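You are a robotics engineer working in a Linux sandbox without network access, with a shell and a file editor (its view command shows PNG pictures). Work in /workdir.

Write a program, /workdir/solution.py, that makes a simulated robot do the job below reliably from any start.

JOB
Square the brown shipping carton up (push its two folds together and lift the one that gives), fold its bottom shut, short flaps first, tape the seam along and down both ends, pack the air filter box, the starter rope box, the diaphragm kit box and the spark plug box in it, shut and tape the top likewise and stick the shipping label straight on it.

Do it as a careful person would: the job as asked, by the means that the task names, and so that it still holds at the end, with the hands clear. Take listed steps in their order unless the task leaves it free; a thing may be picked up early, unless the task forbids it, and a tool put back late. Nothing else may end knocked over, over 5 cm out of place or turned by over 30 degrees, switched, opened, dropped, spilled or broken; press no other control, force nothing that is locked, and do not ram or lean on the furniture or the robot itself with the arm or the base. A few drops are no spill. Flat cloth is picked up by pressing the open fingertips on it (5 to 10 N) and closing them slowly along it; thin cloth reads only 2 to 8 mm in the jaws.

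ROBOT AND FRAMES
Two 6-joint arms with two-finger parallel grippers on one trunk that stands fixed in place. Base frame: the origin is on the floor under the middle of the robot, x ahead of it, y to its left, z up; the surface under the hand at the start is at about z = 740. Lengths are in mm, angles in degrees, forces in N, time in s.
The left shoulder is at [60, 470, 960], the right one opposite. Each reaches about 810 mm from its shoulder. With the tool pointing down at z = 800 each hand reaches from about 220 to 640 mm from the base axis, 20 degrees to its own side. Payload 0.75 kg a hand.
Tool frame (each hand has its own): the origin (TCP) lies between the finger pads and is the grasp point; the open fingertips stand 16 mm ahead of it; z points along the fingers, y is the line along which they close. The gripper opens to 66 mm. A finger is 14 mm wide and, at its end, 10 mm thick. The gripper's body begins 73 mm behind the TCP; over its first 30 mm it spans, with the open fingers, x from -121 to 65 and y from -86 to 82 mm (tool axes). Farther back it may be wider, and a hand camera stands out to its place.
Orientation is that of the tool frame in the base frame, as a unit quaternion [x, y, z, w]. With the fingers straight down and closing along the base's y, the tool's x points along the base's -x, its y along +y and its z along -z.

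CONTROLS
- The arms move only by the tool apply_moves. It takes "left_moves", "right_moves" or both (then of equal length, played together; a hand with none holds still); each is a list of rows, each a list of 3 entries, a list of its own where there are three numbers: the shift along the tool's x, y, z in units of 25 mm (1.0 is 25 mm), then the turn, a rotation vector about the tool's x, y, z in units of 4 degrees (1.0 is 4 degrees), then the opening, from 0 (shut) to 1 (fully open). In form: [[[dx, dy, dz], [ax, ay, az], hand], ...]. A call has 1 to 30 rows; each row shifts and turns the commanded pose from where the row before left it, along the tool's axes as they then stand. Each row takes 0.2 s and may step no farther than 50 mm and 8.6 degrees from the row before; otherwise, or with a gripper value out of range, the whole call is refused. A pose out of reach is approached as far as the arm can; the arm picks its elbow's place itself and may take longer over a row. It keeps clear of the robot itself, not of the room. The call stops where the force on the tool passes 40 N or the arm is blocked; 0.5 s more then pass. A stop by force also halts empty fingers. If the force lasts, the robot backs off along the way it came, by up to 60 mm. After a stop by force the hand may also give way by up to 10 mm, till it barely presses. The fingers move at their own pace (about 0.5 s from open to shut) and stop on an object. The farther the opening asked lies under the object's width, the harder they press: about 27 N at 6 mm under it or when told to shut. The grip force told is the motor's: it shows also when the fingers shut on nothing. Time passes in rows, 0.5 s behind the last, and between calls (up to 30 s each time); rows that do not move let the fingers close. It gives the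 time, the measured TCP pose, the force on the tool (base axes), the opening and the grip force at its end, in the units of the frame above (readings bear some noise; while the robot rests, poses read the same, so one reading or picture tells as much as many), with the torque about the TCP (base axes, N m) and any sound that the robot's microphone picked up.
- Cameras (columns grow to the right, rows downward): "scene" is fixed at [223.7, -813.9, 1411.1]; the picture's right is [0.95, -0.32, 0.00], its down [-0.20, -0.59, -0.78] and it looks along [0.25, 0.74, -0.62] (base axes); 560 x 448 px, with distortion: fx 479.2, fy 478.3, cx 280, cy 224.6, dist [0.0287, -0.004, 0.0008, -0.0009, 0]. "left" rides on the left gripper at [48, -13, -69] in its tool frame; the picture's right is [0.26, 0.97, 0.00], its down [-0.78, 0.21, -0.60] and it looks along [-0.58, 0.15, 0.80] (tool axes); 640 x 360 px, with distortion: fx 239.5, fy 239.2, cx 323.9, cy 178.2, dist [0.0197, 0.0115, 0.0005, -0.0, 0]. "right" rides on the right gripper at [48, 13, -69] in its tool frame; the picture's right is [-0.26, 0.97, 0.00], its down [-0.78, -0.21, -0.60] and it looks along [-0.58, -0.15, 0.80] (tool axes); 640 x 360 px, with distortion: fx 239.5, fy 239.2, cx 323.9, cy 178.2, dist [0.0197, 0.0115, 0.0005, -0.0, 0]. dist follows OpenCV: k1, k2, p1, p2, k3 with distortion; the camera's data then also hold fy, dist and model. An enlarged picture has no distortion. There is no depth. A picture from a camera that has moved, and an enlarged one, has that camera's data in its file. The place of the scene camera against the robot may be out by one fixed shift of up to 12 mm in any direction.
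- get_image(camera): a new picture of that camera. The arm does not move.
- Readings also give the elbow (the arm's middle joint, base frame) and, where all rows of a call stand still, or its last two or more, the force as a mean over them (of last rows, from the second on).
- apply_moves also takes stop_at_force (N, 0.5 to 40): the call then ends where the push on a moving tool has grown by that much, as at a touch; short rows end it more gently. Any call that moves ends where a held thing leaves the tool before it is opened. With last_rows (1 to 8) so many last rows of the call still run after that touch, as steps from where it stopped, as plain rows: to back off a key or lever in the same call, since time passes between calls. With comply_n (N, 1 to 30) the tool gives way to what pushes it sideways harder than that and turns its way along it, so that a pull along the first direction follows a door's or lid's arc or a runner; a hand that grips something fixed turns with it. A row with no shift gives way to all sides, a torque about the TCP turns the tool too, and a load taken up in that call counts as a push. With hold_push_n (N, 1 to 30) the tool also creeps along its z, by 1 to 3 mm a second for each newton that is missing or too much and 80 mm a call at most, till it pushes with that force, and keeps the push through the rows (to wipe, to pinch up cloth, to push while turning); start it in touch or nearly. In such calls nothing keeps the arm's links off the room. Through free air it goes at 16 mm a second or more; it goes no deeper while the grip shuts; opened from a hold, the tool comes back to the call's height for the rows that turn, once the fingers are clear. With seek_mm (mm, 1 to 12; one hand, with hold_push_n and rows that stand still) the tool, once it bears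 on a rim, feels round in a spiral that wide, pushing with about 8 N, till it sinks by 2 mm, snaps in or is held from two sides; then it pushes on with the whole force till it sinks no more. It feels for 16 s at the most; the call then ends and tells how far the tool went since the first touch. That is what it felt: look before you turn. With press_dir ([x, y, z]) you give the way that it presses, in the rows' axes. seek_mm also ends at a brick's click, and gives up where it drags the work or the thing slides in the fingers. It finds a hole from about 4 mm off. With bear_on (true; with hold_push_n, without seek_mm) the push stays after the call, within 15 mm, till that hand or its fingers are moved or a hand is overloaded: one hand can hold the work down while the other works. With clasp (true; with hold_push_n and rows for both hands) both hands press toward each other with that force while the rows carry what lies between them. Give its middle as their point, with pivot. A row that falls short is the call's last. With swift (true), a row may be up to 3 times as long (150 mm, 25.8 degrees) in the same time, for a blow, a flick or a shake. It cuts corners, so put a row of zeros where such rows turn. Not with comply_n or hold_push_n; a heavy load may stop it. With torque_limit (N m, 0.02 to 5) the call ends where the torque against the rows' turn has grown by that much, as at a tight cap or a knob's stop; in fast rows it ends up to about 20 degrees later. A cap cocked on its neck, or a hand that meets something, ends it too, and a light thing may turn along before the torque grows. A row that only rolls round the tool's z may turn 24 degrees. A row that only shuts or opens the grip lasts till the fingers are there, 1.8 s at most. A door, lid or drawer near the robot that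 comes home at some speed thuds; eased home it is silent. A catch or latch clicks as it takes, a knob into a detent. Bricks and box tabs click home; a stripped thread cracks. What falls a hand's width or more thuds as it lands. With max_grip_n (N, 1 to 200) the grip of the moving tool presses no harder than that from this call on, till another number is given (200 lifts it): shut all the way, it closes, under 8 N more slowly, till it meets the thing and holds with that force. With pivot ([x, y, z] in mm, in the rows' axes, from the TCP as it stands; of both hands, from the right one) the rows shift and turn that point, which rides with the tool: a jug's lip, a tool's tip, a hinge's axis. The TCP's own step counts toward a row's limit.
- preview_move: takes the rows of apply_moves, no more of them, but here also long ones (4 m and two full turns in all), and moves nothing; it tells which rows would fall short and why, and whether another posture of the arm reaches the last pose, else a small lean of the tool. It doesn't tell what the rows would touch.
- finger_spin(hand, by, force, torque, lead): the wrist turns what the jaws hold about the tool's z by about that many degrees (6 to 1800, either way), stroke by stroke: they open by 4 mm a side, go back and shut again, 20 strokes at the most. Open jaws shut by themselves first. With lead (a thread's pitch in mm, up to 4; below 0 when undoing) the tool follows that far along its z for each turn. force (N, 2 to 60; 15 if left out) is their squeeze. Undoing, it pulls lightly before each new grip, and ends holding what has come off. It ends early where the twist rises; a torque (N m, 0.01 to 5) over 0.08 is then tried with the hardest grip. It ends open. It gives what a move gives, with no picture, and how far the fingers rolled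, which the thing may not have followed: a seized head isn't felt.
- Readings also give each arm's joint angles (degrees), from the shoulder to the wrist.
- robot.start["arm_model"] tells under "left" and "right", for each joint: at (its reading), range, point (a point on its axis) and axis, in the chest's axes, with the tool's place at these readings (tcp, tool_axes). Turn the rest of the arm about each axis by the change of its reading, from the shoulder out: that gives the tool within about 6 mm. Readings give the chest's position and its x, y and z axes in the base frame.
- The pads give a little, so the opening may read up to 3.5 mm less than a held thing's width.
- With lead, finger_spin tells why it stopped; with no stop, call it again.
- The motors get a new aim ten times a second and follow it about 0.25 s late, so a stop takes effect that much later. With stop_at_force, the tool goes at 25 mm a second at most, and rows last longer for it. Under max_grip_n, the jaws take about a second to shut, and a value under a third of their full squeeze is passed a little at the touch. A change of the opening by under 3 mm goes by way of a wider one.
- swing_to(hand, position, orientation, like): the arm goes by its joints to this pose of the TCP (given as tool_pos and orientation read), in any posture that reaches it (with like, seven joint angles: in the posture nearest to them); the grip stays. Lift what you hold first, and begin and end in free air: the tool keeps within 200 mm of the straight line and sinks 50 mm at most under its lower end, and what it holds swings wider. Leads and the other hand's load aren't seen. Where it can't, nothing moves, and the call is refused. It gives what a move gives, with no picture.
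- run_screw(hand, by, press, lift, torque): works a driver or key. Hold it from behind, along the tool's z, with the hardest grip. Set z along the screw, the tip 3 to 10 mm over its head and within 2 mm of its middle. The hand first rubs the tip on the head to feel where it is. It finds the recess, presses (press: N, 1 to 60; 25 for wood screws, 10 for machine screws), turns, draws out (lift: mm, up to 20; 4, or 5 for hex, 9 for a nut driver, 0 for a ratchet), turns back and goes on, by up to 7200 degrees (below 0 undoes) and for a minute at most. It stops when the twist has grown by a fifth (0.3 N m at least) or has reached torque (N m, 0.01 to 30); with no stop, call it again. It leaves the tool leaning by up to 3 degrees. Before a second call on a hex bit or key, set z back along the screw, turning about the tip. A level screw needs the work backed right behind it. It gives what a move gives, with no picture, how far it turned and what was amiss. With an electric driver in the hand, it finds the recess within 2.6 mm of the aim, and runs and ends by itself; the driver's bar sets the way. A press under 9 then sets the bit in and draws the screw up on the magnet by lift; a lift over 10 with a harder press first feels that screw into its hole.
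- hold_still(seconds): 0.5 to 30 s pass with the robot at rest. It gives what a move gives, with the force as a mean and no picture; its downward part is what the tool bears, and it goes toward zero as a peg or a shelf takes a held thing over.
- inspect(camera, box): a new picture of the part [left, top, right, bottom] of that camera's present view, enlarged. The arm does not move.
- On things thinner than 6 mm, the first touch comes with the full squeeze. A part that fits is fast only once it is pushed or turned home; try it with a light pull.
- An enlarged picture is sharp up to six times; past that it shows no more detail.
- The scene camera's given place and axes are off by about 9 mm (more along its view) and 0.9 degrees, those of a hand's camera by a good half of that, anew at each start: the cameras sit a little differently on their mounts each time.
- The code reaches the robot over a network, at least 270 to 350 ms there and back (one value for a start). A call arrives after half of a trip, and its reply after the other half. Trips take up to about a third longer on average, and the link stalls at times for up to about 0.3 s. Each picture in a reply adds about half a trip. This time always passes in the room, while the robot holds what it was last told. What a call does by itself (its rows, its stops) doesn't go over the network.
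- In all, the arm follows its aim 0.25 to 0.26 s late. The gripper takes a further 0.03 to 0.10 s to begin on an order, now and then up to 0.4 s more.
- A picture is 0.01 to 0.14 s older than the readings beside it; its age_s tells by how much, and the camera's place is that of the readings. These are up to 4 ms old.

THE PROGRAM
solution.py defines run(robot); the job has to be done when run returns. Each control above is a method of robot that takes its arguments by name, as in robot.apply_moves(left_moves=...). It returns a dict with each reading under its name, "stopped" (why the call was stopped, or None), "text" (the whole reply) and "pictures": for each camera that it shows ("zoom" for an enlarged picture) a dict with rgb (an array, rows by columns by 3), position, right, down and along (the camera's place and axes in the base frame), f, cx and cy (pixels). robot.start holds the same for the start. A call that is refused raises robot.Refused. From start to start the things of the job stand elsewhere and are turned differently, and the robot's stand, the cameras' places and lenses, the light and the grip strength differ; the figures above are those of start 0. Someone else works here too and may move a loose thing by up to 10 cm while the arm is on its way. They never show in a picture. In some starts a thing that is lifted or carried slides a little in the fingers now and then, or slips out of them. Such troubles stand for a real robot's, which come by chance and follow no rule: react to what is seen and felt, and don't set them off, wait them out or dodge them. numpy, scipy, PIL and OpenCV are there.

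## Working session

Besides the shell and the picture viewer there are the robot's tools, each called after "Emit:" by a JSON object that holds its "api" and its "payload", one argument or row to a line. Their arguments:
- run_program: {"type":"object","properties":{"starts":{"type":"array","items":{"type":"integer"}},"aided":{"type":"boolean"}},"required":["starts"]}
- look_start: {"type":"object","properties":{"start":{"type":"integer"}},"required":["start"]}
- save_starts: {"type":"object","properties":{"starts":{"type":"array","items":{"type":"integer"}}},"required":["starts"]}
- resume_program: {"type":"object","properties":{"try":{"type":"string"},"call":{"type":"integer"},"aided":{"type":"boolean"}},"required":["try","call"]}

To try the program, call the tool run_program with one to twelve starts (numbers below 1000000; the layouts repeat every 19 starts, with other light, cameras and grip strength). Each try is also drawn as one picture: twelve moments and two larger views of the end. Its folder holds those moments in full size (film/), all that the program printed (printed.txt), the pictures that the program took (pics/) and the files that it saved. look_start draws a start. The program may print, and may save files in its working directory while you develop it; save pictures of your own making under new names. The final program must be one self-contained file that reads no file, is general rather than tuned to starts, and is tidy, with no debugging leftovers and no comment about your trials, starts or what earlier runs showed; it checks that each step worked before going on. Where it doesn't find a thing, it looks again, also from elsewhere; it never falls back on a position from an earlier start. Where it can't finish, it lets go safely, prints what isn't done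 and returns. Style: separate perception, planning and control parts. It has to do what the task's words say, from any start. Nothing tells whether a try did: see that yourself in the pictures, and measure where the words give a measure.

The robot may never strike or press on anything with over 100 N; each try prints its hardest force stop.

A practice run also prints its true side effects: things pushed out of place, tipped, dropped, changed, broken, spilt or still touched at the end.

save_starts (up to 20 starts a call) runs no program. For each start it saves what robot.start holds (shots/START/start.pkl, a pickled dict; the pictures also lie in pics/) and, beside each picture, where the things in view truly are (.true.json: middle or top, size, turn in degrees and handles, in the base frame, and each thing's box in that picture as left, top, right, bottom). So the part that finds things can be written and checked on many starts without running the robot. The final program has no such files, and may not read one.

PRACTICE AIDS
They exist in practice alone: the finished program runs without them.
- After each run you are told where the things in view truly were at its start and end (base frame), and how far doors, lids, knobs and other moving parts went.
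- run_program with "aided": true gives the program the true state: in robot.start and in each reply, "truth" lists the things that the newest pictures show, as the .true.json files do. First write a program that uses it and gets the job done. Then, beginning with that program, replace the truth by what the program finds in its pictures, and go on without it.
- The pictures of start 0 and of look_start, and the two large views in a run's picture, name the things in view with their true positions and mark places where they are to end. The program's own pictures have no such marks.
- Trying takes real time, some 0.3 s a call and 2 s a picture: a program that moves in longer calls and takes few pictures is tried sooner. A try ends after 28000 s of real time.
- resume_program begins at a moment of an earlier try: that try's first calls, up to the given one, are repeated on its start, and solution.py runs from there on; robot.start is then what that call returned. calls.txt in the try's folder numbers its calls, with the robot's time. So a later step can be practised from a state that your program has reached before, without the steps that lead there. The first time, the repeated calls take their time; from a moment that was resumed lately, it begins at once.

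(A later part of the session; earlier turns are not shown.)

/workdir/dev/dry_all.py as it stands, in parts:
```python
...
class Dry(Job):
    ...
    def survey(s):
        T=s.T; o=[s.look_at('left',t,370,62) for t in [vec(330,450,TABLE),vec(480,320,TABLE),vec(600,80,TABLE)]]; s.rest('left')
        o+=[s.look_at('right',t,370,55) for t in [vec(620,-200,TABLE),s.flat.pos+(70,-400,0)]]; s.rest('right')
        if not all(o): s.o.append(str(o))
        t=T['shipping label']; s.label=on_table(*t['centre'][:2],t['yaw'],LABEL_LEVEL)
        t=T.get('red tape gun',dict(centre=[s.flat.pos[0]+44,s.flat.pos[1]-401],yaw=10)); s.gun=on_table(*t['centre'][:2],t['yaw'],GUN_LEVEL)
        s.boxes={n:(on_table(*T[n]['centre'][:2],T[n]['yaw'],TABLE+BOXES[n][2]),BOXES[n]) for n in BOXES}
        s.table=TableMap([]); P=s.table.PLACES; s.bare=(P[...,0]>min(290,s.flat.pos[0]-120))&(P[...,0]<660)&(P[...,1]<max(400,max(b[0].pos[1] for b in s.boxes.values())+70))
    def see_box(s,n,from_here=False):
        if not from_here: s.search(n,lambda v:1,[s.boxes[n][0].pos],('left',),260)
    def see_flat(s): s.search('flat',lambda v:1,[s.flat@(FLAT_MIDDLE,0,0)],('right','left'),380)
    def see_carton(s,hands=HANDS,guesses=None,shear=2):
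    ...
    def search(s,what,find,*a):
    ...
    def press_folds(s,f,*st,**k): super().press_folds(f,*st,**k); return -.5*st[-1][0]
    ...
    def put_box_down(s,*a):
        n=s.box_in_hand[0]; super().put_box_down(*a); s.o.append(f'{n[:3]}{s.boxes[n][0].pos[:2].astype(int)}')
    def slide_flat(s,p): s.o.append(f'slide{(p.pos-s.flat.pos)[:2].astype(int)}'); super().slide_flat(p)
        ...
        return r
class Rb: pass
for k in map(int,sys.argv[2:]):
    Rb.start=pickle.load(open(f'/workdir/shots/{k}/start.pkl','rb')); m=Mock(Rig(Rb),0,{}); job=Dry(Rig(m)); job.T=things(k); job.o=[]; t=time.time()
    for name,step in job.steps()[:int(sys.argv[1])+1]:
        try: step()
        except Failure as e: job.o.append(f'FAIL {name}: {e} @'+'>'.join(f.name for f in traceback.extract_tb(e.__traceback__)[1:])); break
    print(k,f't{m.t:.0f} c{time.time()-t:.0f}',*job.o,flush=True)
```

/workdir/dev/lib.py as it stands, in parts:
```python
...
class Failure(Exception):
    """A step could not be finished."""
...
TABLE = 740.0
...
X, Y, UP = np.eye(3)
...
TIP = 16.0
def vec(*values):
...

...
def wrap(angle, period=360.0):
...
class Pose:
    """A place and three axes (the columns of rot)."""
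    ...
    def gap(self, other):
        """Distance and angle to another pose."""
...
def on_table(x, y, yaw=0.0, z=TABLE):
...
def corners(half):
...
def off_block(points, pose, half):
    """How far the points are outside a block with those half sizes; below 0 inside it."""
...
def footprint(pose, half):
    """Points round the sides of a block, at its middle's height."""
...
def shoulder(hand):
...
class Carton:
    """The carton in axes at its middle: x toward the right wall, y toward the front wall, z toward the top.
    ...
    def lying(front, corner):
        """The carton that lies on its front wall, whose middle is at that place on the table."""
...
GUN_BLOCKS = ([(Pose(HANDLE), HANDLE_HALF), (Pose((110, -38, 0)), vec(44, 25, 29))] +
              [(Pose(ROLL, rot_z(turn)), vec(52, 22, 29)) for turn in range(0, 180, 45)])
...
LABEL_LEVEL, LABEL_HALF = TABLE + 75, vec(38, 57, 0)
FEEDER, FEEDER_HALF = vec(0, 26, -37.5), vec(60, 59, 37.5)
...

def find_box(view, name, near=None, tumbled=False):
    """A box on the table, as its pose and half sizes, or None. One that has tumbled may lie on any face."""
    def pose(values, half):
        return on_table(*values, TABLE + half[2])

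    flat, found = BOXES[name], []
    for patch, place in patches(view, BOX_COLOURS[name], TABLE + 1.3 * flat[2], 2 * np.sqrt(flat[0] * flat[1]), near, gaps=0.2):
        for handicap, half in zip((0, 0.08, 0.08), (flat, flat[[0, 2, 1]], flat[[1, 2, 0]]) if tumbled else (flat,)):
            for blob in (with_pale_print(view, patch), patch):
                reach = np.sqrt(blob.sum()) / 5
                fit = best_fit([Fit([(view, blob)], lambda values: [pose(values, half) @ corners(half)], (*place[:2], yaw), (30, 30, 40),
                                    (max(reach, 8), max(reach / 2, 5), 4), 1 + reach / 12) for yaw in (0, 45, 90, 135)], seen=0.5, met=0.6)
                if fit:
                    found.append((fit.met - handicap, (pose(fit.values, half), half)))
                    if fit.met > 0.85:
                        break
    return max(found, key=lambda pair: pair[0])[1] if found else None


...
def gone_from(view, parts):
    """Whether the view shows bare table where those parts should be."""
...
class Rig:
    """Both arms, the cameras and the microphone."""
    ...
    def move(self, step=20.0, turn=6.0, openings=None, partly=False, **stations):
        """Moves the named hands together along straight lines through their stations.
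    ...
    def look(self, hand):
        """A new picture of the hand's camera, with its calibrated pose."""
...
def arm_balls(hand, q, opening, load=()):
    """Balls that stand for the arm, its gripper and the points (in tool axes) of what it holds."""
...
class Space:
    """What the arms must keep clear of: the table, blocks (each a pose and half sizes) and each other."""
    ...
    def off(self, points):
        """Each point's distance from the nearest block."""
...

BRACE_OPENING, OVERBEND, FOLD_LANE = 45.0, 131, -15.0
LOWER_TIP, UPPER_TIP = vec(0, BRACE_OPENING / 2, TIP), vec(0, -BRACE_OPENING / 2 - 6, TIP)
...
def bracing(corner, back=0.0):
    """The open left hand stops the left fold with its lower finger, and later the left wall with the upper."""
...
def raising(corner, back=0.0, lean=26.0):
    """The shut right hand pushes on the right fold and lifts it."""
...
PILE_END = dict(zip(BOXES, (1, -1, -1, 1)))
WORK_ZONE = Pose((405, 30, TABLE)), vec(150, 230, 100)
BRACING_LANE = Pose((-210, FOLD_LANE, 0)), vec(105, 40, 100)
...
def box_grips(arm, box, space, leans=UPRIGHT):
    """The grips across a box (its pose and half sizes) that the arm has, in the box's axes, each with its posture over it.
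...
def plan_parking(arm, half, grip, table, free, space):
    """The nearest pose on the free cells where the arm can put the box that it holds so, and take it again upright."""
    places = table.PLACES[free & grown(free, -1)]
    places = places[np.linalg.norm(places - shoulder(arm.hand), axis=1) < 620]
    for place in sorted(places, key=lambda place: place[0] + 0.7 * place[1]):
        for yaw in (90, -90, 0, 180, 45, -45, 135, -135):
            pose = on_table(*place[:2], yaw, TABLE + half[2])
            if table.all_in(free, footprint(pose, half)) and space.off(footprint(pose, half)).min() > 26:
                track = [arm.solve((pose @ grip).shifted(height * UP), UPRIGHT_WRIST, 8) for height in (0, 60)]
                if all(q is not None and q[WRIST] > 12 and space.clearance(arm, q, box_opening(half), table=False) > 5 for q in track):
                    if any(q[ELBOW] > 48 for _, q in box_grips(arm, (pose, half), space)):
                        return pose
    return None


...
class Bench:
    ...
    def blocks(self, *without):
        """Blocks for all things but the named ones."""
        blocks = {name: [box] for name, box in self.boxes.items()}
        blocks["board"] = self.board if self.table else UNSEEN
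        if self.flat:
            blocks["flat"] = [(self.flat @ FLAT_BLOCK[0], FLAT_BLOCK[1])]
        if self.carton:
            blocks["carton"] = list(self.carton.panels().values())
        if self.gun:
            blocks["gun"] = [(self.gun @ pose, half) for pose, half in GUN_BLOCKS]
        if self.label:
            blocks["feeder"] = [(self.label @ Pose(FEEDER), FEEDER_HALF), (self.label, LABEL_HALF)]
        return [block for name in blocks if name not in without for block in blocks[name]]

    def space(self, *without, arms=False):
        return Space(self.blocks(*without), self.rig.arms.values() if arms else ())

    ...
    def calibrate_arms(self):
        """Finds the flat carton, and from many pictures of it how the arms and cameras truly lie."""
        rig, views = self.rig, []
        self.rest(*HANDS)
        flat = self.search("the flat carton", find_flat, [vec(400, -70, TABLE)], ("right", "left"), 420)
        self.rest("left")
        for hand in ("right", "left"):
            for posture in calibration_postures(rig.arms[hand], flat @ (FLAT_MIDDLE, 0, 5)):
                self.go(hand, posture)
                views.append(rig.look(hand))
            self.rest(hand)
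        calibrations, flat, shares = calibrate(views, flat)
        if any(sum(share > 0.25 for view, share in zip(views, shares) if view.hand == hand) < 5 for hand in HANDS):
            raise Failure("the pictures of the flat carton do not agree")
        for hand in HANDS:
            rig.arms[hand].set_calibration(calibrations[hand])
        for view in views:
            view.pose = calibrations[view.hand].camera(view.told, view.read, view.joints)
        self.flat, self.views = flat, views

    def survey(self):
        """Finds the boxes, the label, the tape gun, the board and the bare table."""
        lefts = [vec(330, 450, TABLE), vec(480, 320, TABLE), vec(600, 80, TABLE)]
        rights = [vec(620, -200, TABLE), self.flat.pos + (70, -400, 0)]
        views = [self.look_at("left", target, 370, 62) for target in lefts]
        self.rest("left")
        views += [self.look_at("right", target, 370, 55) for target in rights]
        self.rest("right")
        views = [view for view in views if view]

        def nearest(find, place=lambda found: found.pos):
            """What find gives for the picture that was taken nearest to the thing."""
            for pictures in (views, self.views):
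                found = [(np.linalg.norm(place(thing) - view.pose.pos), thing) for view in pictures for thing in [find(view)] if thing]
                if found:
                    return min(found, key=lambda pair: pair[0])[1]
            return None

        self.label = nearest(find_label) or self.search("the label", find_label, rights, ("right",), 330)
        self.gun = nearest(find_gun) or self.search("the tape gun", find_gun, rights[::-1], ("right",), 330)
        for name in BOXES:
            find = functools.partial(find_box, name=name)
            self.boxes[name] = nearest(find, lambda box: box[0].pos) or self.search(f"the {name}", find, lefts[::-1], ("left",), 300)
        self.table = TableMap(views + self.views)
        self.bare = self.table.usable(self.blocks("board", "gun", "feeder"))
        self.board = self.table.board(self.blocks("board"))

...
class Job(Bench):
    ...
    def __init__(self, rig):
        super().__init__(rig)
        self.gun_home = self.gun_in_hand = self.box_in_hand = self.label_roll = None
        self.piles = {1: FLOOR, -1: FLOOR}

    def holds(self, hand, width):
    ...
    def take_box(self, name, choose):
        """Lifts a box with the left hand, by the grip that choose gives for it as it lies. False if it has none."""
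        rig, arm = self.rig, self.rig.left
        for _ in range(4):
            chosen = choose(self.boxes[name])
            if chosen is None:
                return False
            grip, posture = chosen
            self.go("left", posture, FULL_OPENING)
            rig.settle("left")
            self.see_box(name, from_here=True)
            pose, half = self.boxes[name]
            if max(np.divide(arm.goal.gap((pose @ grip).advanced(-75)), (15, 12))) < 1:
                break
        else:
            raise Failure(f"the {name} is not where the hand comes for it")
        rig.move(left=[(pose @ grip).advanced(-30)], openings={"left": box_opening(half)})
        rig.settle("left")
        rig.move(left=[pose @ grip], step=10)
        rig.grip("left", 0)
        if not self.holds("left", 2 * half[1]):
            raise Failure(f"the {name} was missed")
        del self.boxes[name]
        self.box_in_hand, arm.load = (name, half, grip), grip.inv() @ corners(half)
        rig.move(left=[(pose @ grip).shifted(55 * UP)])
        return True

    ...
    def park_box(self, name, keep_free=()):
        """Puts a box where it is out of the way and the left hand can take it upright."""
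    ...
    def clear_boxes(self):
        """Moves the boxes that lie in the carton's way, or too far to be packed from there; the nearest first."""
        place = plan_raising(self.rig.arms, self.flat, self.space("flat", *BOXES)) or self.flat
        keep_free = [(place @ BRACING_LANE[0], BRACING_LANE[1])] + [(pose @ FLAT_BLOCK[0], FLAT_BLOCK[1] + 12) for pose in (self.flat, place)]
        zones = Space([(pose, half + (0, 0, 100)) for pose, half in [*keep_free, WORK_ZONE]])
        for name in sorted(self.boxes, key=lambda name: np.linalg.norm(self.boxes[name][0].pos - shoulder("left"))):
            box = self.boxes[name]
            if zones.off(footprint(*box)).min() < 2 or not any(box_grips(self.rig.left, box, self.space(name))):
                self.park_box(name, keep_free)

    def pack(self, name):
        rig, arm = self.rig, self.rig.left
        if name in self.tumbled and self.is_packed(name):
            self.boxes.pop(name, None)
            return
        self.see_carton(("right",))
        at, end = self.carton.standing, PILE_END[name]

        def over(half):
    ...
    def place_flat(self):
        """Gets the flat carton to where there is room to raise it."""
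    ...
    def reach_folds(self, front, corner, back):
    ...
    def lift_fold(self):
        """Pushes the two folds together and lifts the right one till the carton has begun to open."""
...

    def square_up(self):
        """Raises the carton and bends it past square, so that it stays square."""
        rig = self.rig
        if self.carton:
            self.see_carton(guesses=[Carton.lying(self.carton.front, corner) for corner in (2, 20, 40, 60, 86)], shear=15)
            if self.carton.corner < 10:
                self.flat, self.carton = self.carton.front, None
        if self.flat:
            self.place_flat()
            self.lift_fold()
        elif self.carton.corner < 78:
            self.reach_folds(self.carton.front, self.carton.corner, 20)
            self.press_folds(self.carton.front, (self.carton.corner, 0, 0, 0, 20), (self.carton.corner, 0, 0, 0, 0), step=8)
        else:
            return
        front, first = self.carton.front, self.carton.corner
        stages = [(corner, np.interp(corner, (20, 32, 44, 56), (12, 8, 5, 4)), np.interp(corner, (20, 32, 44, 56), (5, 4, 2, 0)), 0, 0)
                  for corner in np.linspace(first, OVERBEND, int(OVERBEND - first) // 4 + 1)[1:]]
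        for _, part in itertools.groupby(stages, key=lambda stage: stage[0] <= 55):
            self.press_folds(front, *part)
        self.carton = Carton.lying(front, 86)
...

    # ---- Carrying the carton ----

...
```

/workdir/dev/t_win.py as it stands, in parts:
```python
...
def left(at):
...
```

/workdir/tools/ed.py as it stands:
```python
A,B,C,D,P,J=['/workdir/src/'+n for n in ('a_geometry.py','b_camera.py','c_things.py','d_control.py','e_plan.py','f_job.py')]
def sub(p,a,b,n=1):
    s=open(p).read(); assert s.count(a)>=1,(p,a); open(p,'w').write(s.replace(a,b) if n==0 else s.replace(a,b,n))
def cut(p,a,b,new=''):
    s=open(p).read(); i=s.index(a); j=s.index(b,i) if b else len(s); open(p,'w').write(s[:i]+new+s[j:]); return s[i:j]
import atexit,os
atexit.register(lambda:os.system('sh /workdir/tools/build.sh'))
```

View /workdir/v/a.png

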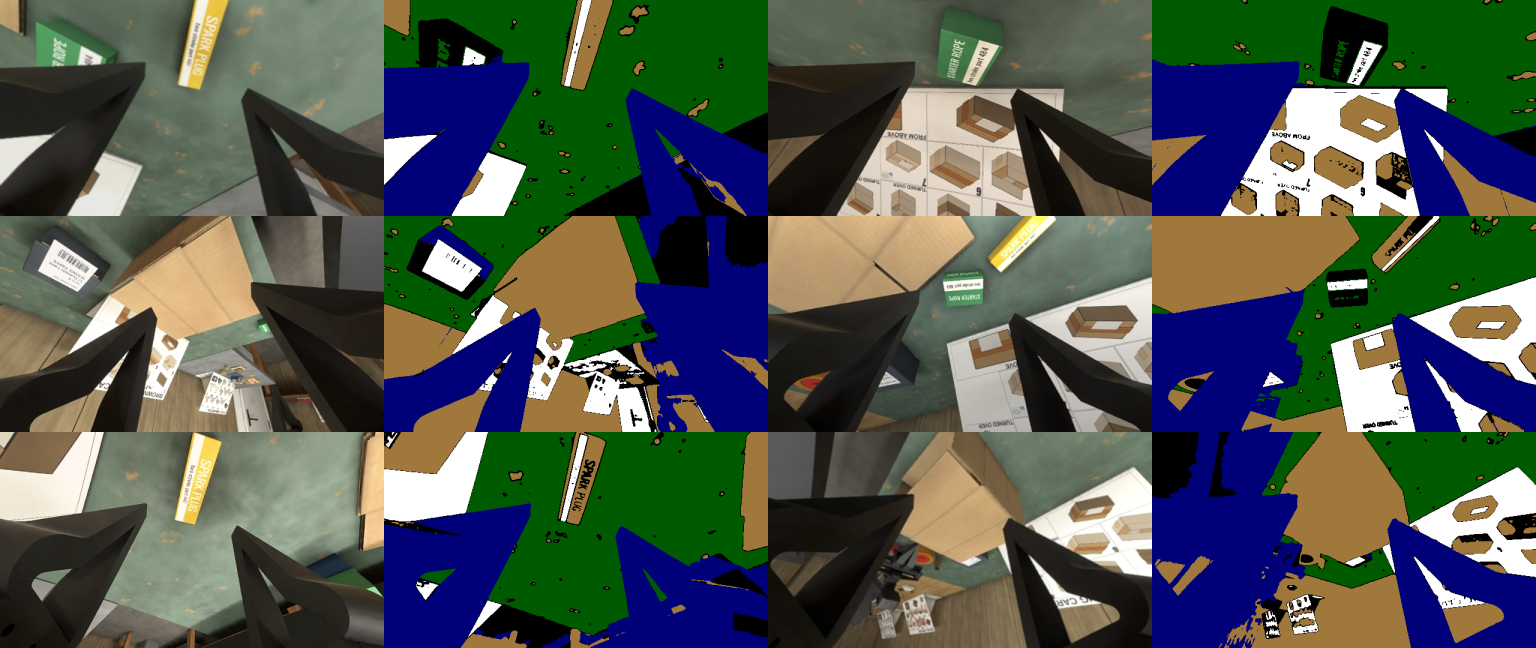

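```bash
cd /workdir; PYTHONPATH=tools python3 - <<'E'
from ed import *
sub(C,'''def find_box(view, name, near=None, tumbled=False):
    """A box on the table, as its pose and half sizes, or None. One that has tumbled may lie on any face."""''','''def find_box(view, name, near=None, tumbled=False, others=()):
    """A box on the table outside the other things' blocks, as its pose and half sizes, or None.

    One that has tumbled may lie on any face.
    """''')
sub(C,'''        for handicap, half in zip(''','''        if any(off_block(place, *block) < 15 for block in others):
            continue
        for handicap, half in zip(''')
sub(P,"WORK_ZONE = Pose((405, 30, TABLE)), vec(150, 230, 100)","WORK_ZONE = Pose((355, 30, TABLE)), vec(200, 235, 100)")
sub(P,"places = places[np.linalg.norm(places - shoulder(arm.hand), axis=1) < 620]","places = places[(np.linalg.norm(places - shoulder(arm.hand), axis=1) < 620) & (places[:, 0] > 275)]")
sub(P,"BRACE_OPENING, OVERBEND, FOLD_LANE = 45.0, 131, -15.0","BRACE_OPENING, FOLD_LANE = 45.0, -15.0\nOVERBEND, MOST_OVERBEND, SQUARE = 135, 146, 84")
sub(J,"share > 0.25","share > 0.15")
sub(J,"            find = functools.partial(find_box, name=name)\n","            find = functools.partial(find_box, name=name, others=self.gun_blocks())\n")
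sub(J,'''        if self.gun:
            blocks["gun"] = [(self.gun @ pose, half) for pose, half in GUN_BLOCKS]
''','''        blocks["gun"] = self.gun_blocks()
''')
sub(J,'''    def space(self, *without''','''    def gun_blocks(self):
        return [(self.gun @ pose, half) for pose, half in GUN_BLOCKS] if self.gun else []

    def space(self, *without''')
cut(J,"    def see_box(","    def see_flat(",'''    def see_box(self, name, view=None):
        """Finds a box again near where it was. Given a picture, it looks elsewhere only if that shows it gone."""
        before, half = self.boxes[name]
        find = functools.partial(find_box, name=name, near=before.pos, tumbled=name in self.tumbled, others=self.gun_blocks())
        found = view and find(view)
        if found or not view or gone_from(view, [before @ corners(half)]):
            pose, half = found or self.search(f"the {name}", find, [before.pos], ("left",), 260)
            self.boxes[name] = on_table(*pose.pos[:2], before.yaw + wrap(pose.yaw - before.yaw, 180), pose.pos[2]), half

''')
sub(J,'self.see_box(name, from_here=True)','self.see_box(name, rig.look("left"))')
sub(J,'''        rig, arm = self.rig, self.rig.left
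        for _ in range(4):
            chosen''','''        rig, arm = self.rig, self.rig.left
        if self.box_in_hand:
            self.put_box_down()
        for _ in range(4):
            chosen''')
cut(J,"        for name in sorted(self.boxes, key=lambda name: np","    def pack(",'''        names = sorted(self.boxes, key=lambda name: np.linalg.norm(self.boxes[name][0].pos - shoulder("left")))
        far = [name for name in names if not any(box_grips(self.rig.left, self.boxes[name], self.space(name)))]
        for name in names:
            pose, half = self.boxes[name]
            hinders = any(pose.gap(self.boxes[other][0])[0] < 220 for other in far if names.index(other) >= names.index(name))
            if hinders or zones.off(footprint(pose, half)).min() < 2:
                self.park_box(name, keep_free)

''')
# closed-loop overbend
sub(J,"self.gun_home = self.gun_in_hand = self.box_in_hand = self.label_roll = None\n","self.gun_home = self.gun_in_hand = self.box_in_hand = self.label_roll = None\n        self.overbend = OVERBEND\n")
cut(J,"    def square_up(","    # ---- Carrying",'''    def bend_past_square(self):
        """With both hands on the carton, raises it so far past square that it springs back to square."""
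        front, first, last = self.carton.front, self.carton.corner, self.overbend
        stages = [(corner, np.interp(corner, (20, 32, 44, 56), (12, 8, 5, 4)), np.interp(corner, (20, 32, 44, 56), (5, 4, 2, 0)), 0, 0)
                  for corner in np.linspace(first, last, int(last - first) // 4 + 1)[1:]]
        for _, part in itertools.groupby(stages, key=lambda stage: stage[0] <= 55):
            self.press_folds(front, *part)
        self.carton = Carton.lying(front, 86)
        self.press_folds(front, *[(corner, 0, 0, 0, 0) for corner in np.linspace(last, 95, 14)])
        self.rig.move(left=[front @ bracing(95, 15)], right=[front @ raising(95, 45)], step=3)
        self.rig.left.contact = TIP * UP
        self.see_carton(shear=15)

    def square_up(self):
        if self.carton:
            self.see_carton(guesses=[Carton.lying(self.carton.front, corner) for corner in (2, 20, 40, 60, 86)], shear=15)
            if self.carton.corner < 10:
                self.flat, self.carton = self.carton.front, None
        if self.flat:
            self.place_flat()
            self.lift_fold()
            self.bend_past_square()
        for _ in range(3):
            front, corner = self.carton.front, self.carton.corner
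            if corner >= SQUARE:
                return
            self.overbend = min(self.overbend + min(89 - corner, 8), MOST_OVERBEND)
            self.reach_folds(front, corner, 20)
            self.press_folds(front, (corner, 0, 0, 0, 20), (corner, 0, 0, 0, 0), step=8)
            self.bend_past_square()
        if self.carton.corner < SQUARE - 5:
            raise Failure("the carton springs back")

''')
F='/workdir/dev/dry_all.py'
sub(F,"    def see_box(s,n,from_here=False):\n        if not from_here:","    def see_box(s,n,view=None):\n        if not view:")
sub(F,"(P[...,1]<max(400,max(b[0].pos[1] for b in s.boxes.values())+70))","(P[...,1]<s.flat.pos[1]+480)\n        fx=max(s.flat.pos[0]+265,max(b[0].pos[0] for b in s.boxes.values())+40); s.board=[(Pose((fx+b+100,s.flat.pos[1]+120,TABLE)),vec(100,250,H)) for b,H in((0,60),(25,130),(60,280))]")
sub(F,"(P[...,0]<660)","(P[...,0]<s.flat.pos[0]+250)")
sub(F,"class Rb: pass",'''class Rb: pass
_play=Rig.play
def play(rig,tracks,*a,**k):
    names=[f.name for f in traceback.extract_stack() if hasattr(Job,f.name) and f.name not in('go','search','rest','look_at')]; who=names[-1]
    if job.table and 'go' not in [f.name for f in traceback.extract_stack()]:
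        B={'board':job.board,'gun':job.gun_blocks(),'feeder':[(job.label@Pose(FEEDER),FEEDER_HALF),(job.label,LABEL_HALF)],'box':list(job.boxes.values())}
        for n,b in B.items():
            if not b or (n,who) in(('gun','take_gun'),('gun','put_gun_back'),('feeder','peel_label'),('box','take_box'),('box','put_box_down'),('box','drag_box')): continue
            sp=Space(b)
            for h,t in tracks.items():
                arm=rig.arms[h]; c=min((sp.off(p)-r).min() for p,r in(arm_balls(h,q,arm.opening,arm.load) for q in t))
                if c<15: job.near[f'{who}/{n}/{h[0]}']=min(c,job.near.get(f'{who}/{n}/{h[0]}',99))
    return _play(rig,tracks,*a,**k)
Rig.play=play''')
sub(F,"job.o=[];","job.o=[]; job.near={};")
sub(F,"*job.o,flush","*job.o,*[f'{a}={b:.0f}' for a,b in job.near.items()],flush")
sub(F,"f'{n[:3]}{s.boxes[n][0].pos[:2].astype(int)}'","n[:3]")
E
cd dev; export OMP_NUM_THREADS=1; (timeout 1500 python3 dry_all.py 99 14 0 1 2 7 8 9 10 11 > /tmp/d1 2>&1 & timeout 1500 python3 dry_all.py 99 3 4 5 6 12 13 15 16 17 18 > /tmp/d2 2>&1; wait) & sleep 575; cat /tmp/d1 /tmp/d2
```

```text
Traceback (most recent call last):
  File "/workdir/dev/dry_all.py", line 67, in <module>
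    try: step()
         ~~~~^^
  File "/workdir/dev/lib.py", line 1778, in rest
    self.go(hand, rest_posture(hand))
    ~~~~~~~^^^^^^^^^^^^^^^^^^^^^^^^^^
  File "/workdir/dev/lib.py", line 1773, in go
    self.rig.travel(hand, track, opening)
    ~~~~~~~~~~~~~~~^^^^^^^^^^^^^^^^^^^^^^
  File "/workdir/dev/lib.py", line 1125, in travel
    self.play({hand: part}, openings)
    ~~~~~~~~~^^^^^^^^^^^^^^^^^^^^^^^^
  File "/workdir/dev/dry_all.py", line 53, in play
    names=[f.name for f in traceback.extract_stack() if hasattr(Job,f.name) and f.name not in('go','search','rest','look_at')]; who=names[-1]
                                                                                                                                    ~~~~~^^^^
IndexError: list index out of range
3 t336 c30 air sta spa drag dia[494  47][449 124] dia slide[60 15] FAIL shutting and taping the bottom: the right hand has no free way to [ 305. -162. 1096.] @seal>bring_to_seal>bring>carry>carry>see_carton>look_at>go carry/board/r=6
Traceback (most recent call last):
  File "/workdir/dev/dry_all.py", line 67, in <module>
    try: step()
         ~~~~^^
  File "/workdir/dev/lib.py", line 1778, in rest
    self.go(hand, rest_posture(hand))
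    ~~~~~~~^^^^^^^^^^^^^^^^^^^^^^^^^^
  File "/workdir/dev/lib.py", line 1773, in go
    self.rig.travel(hand, track, opening)
    ~~~~~~~~~~~~~~~^^^^^^^^^^^^^^^^^^^^^^
  File "/workdir/dev/lib.py", line 1125, in travel
    self.play({hand: part}, openings)
    ~~~~~~~~~^^^^^^^^^^^^^^^^^^^^^^^^
  File "/workdir/dev/dry_all.py", line 53, in play
    names=[f.name for f in traceback.extract_stack() if hasattr(Job,f.name) and f.name not in('go','search','rest','look_at')]; who=names[-1]
                                                                                                                                    ~~~~~^^^^
IndexError: list index out of range
```

```bash
cd /workdir; ls; wc -l src/*.py dev/lib.py; cat tools/build.sh; cat solution.py
```

```text
dev
pics
runs
shots
solution.py
src
start0
tools
v
   347 src/a_geometry.py
   305 src/b_camera.py
   257 src/c_things.py
   266 src/d_control.py
   554 src/e_plan.py
   738 src/f_job.py
  2467 dev/lib.py
  4934 total
#!/bin/bash
cd /workdir; cat src/[a-z]_*.py > dev/lib.py
import sys; sys.path.insert(0,'/workdir/dev')
from full import *
def run(robot):
    drive(robot,last=3)
```

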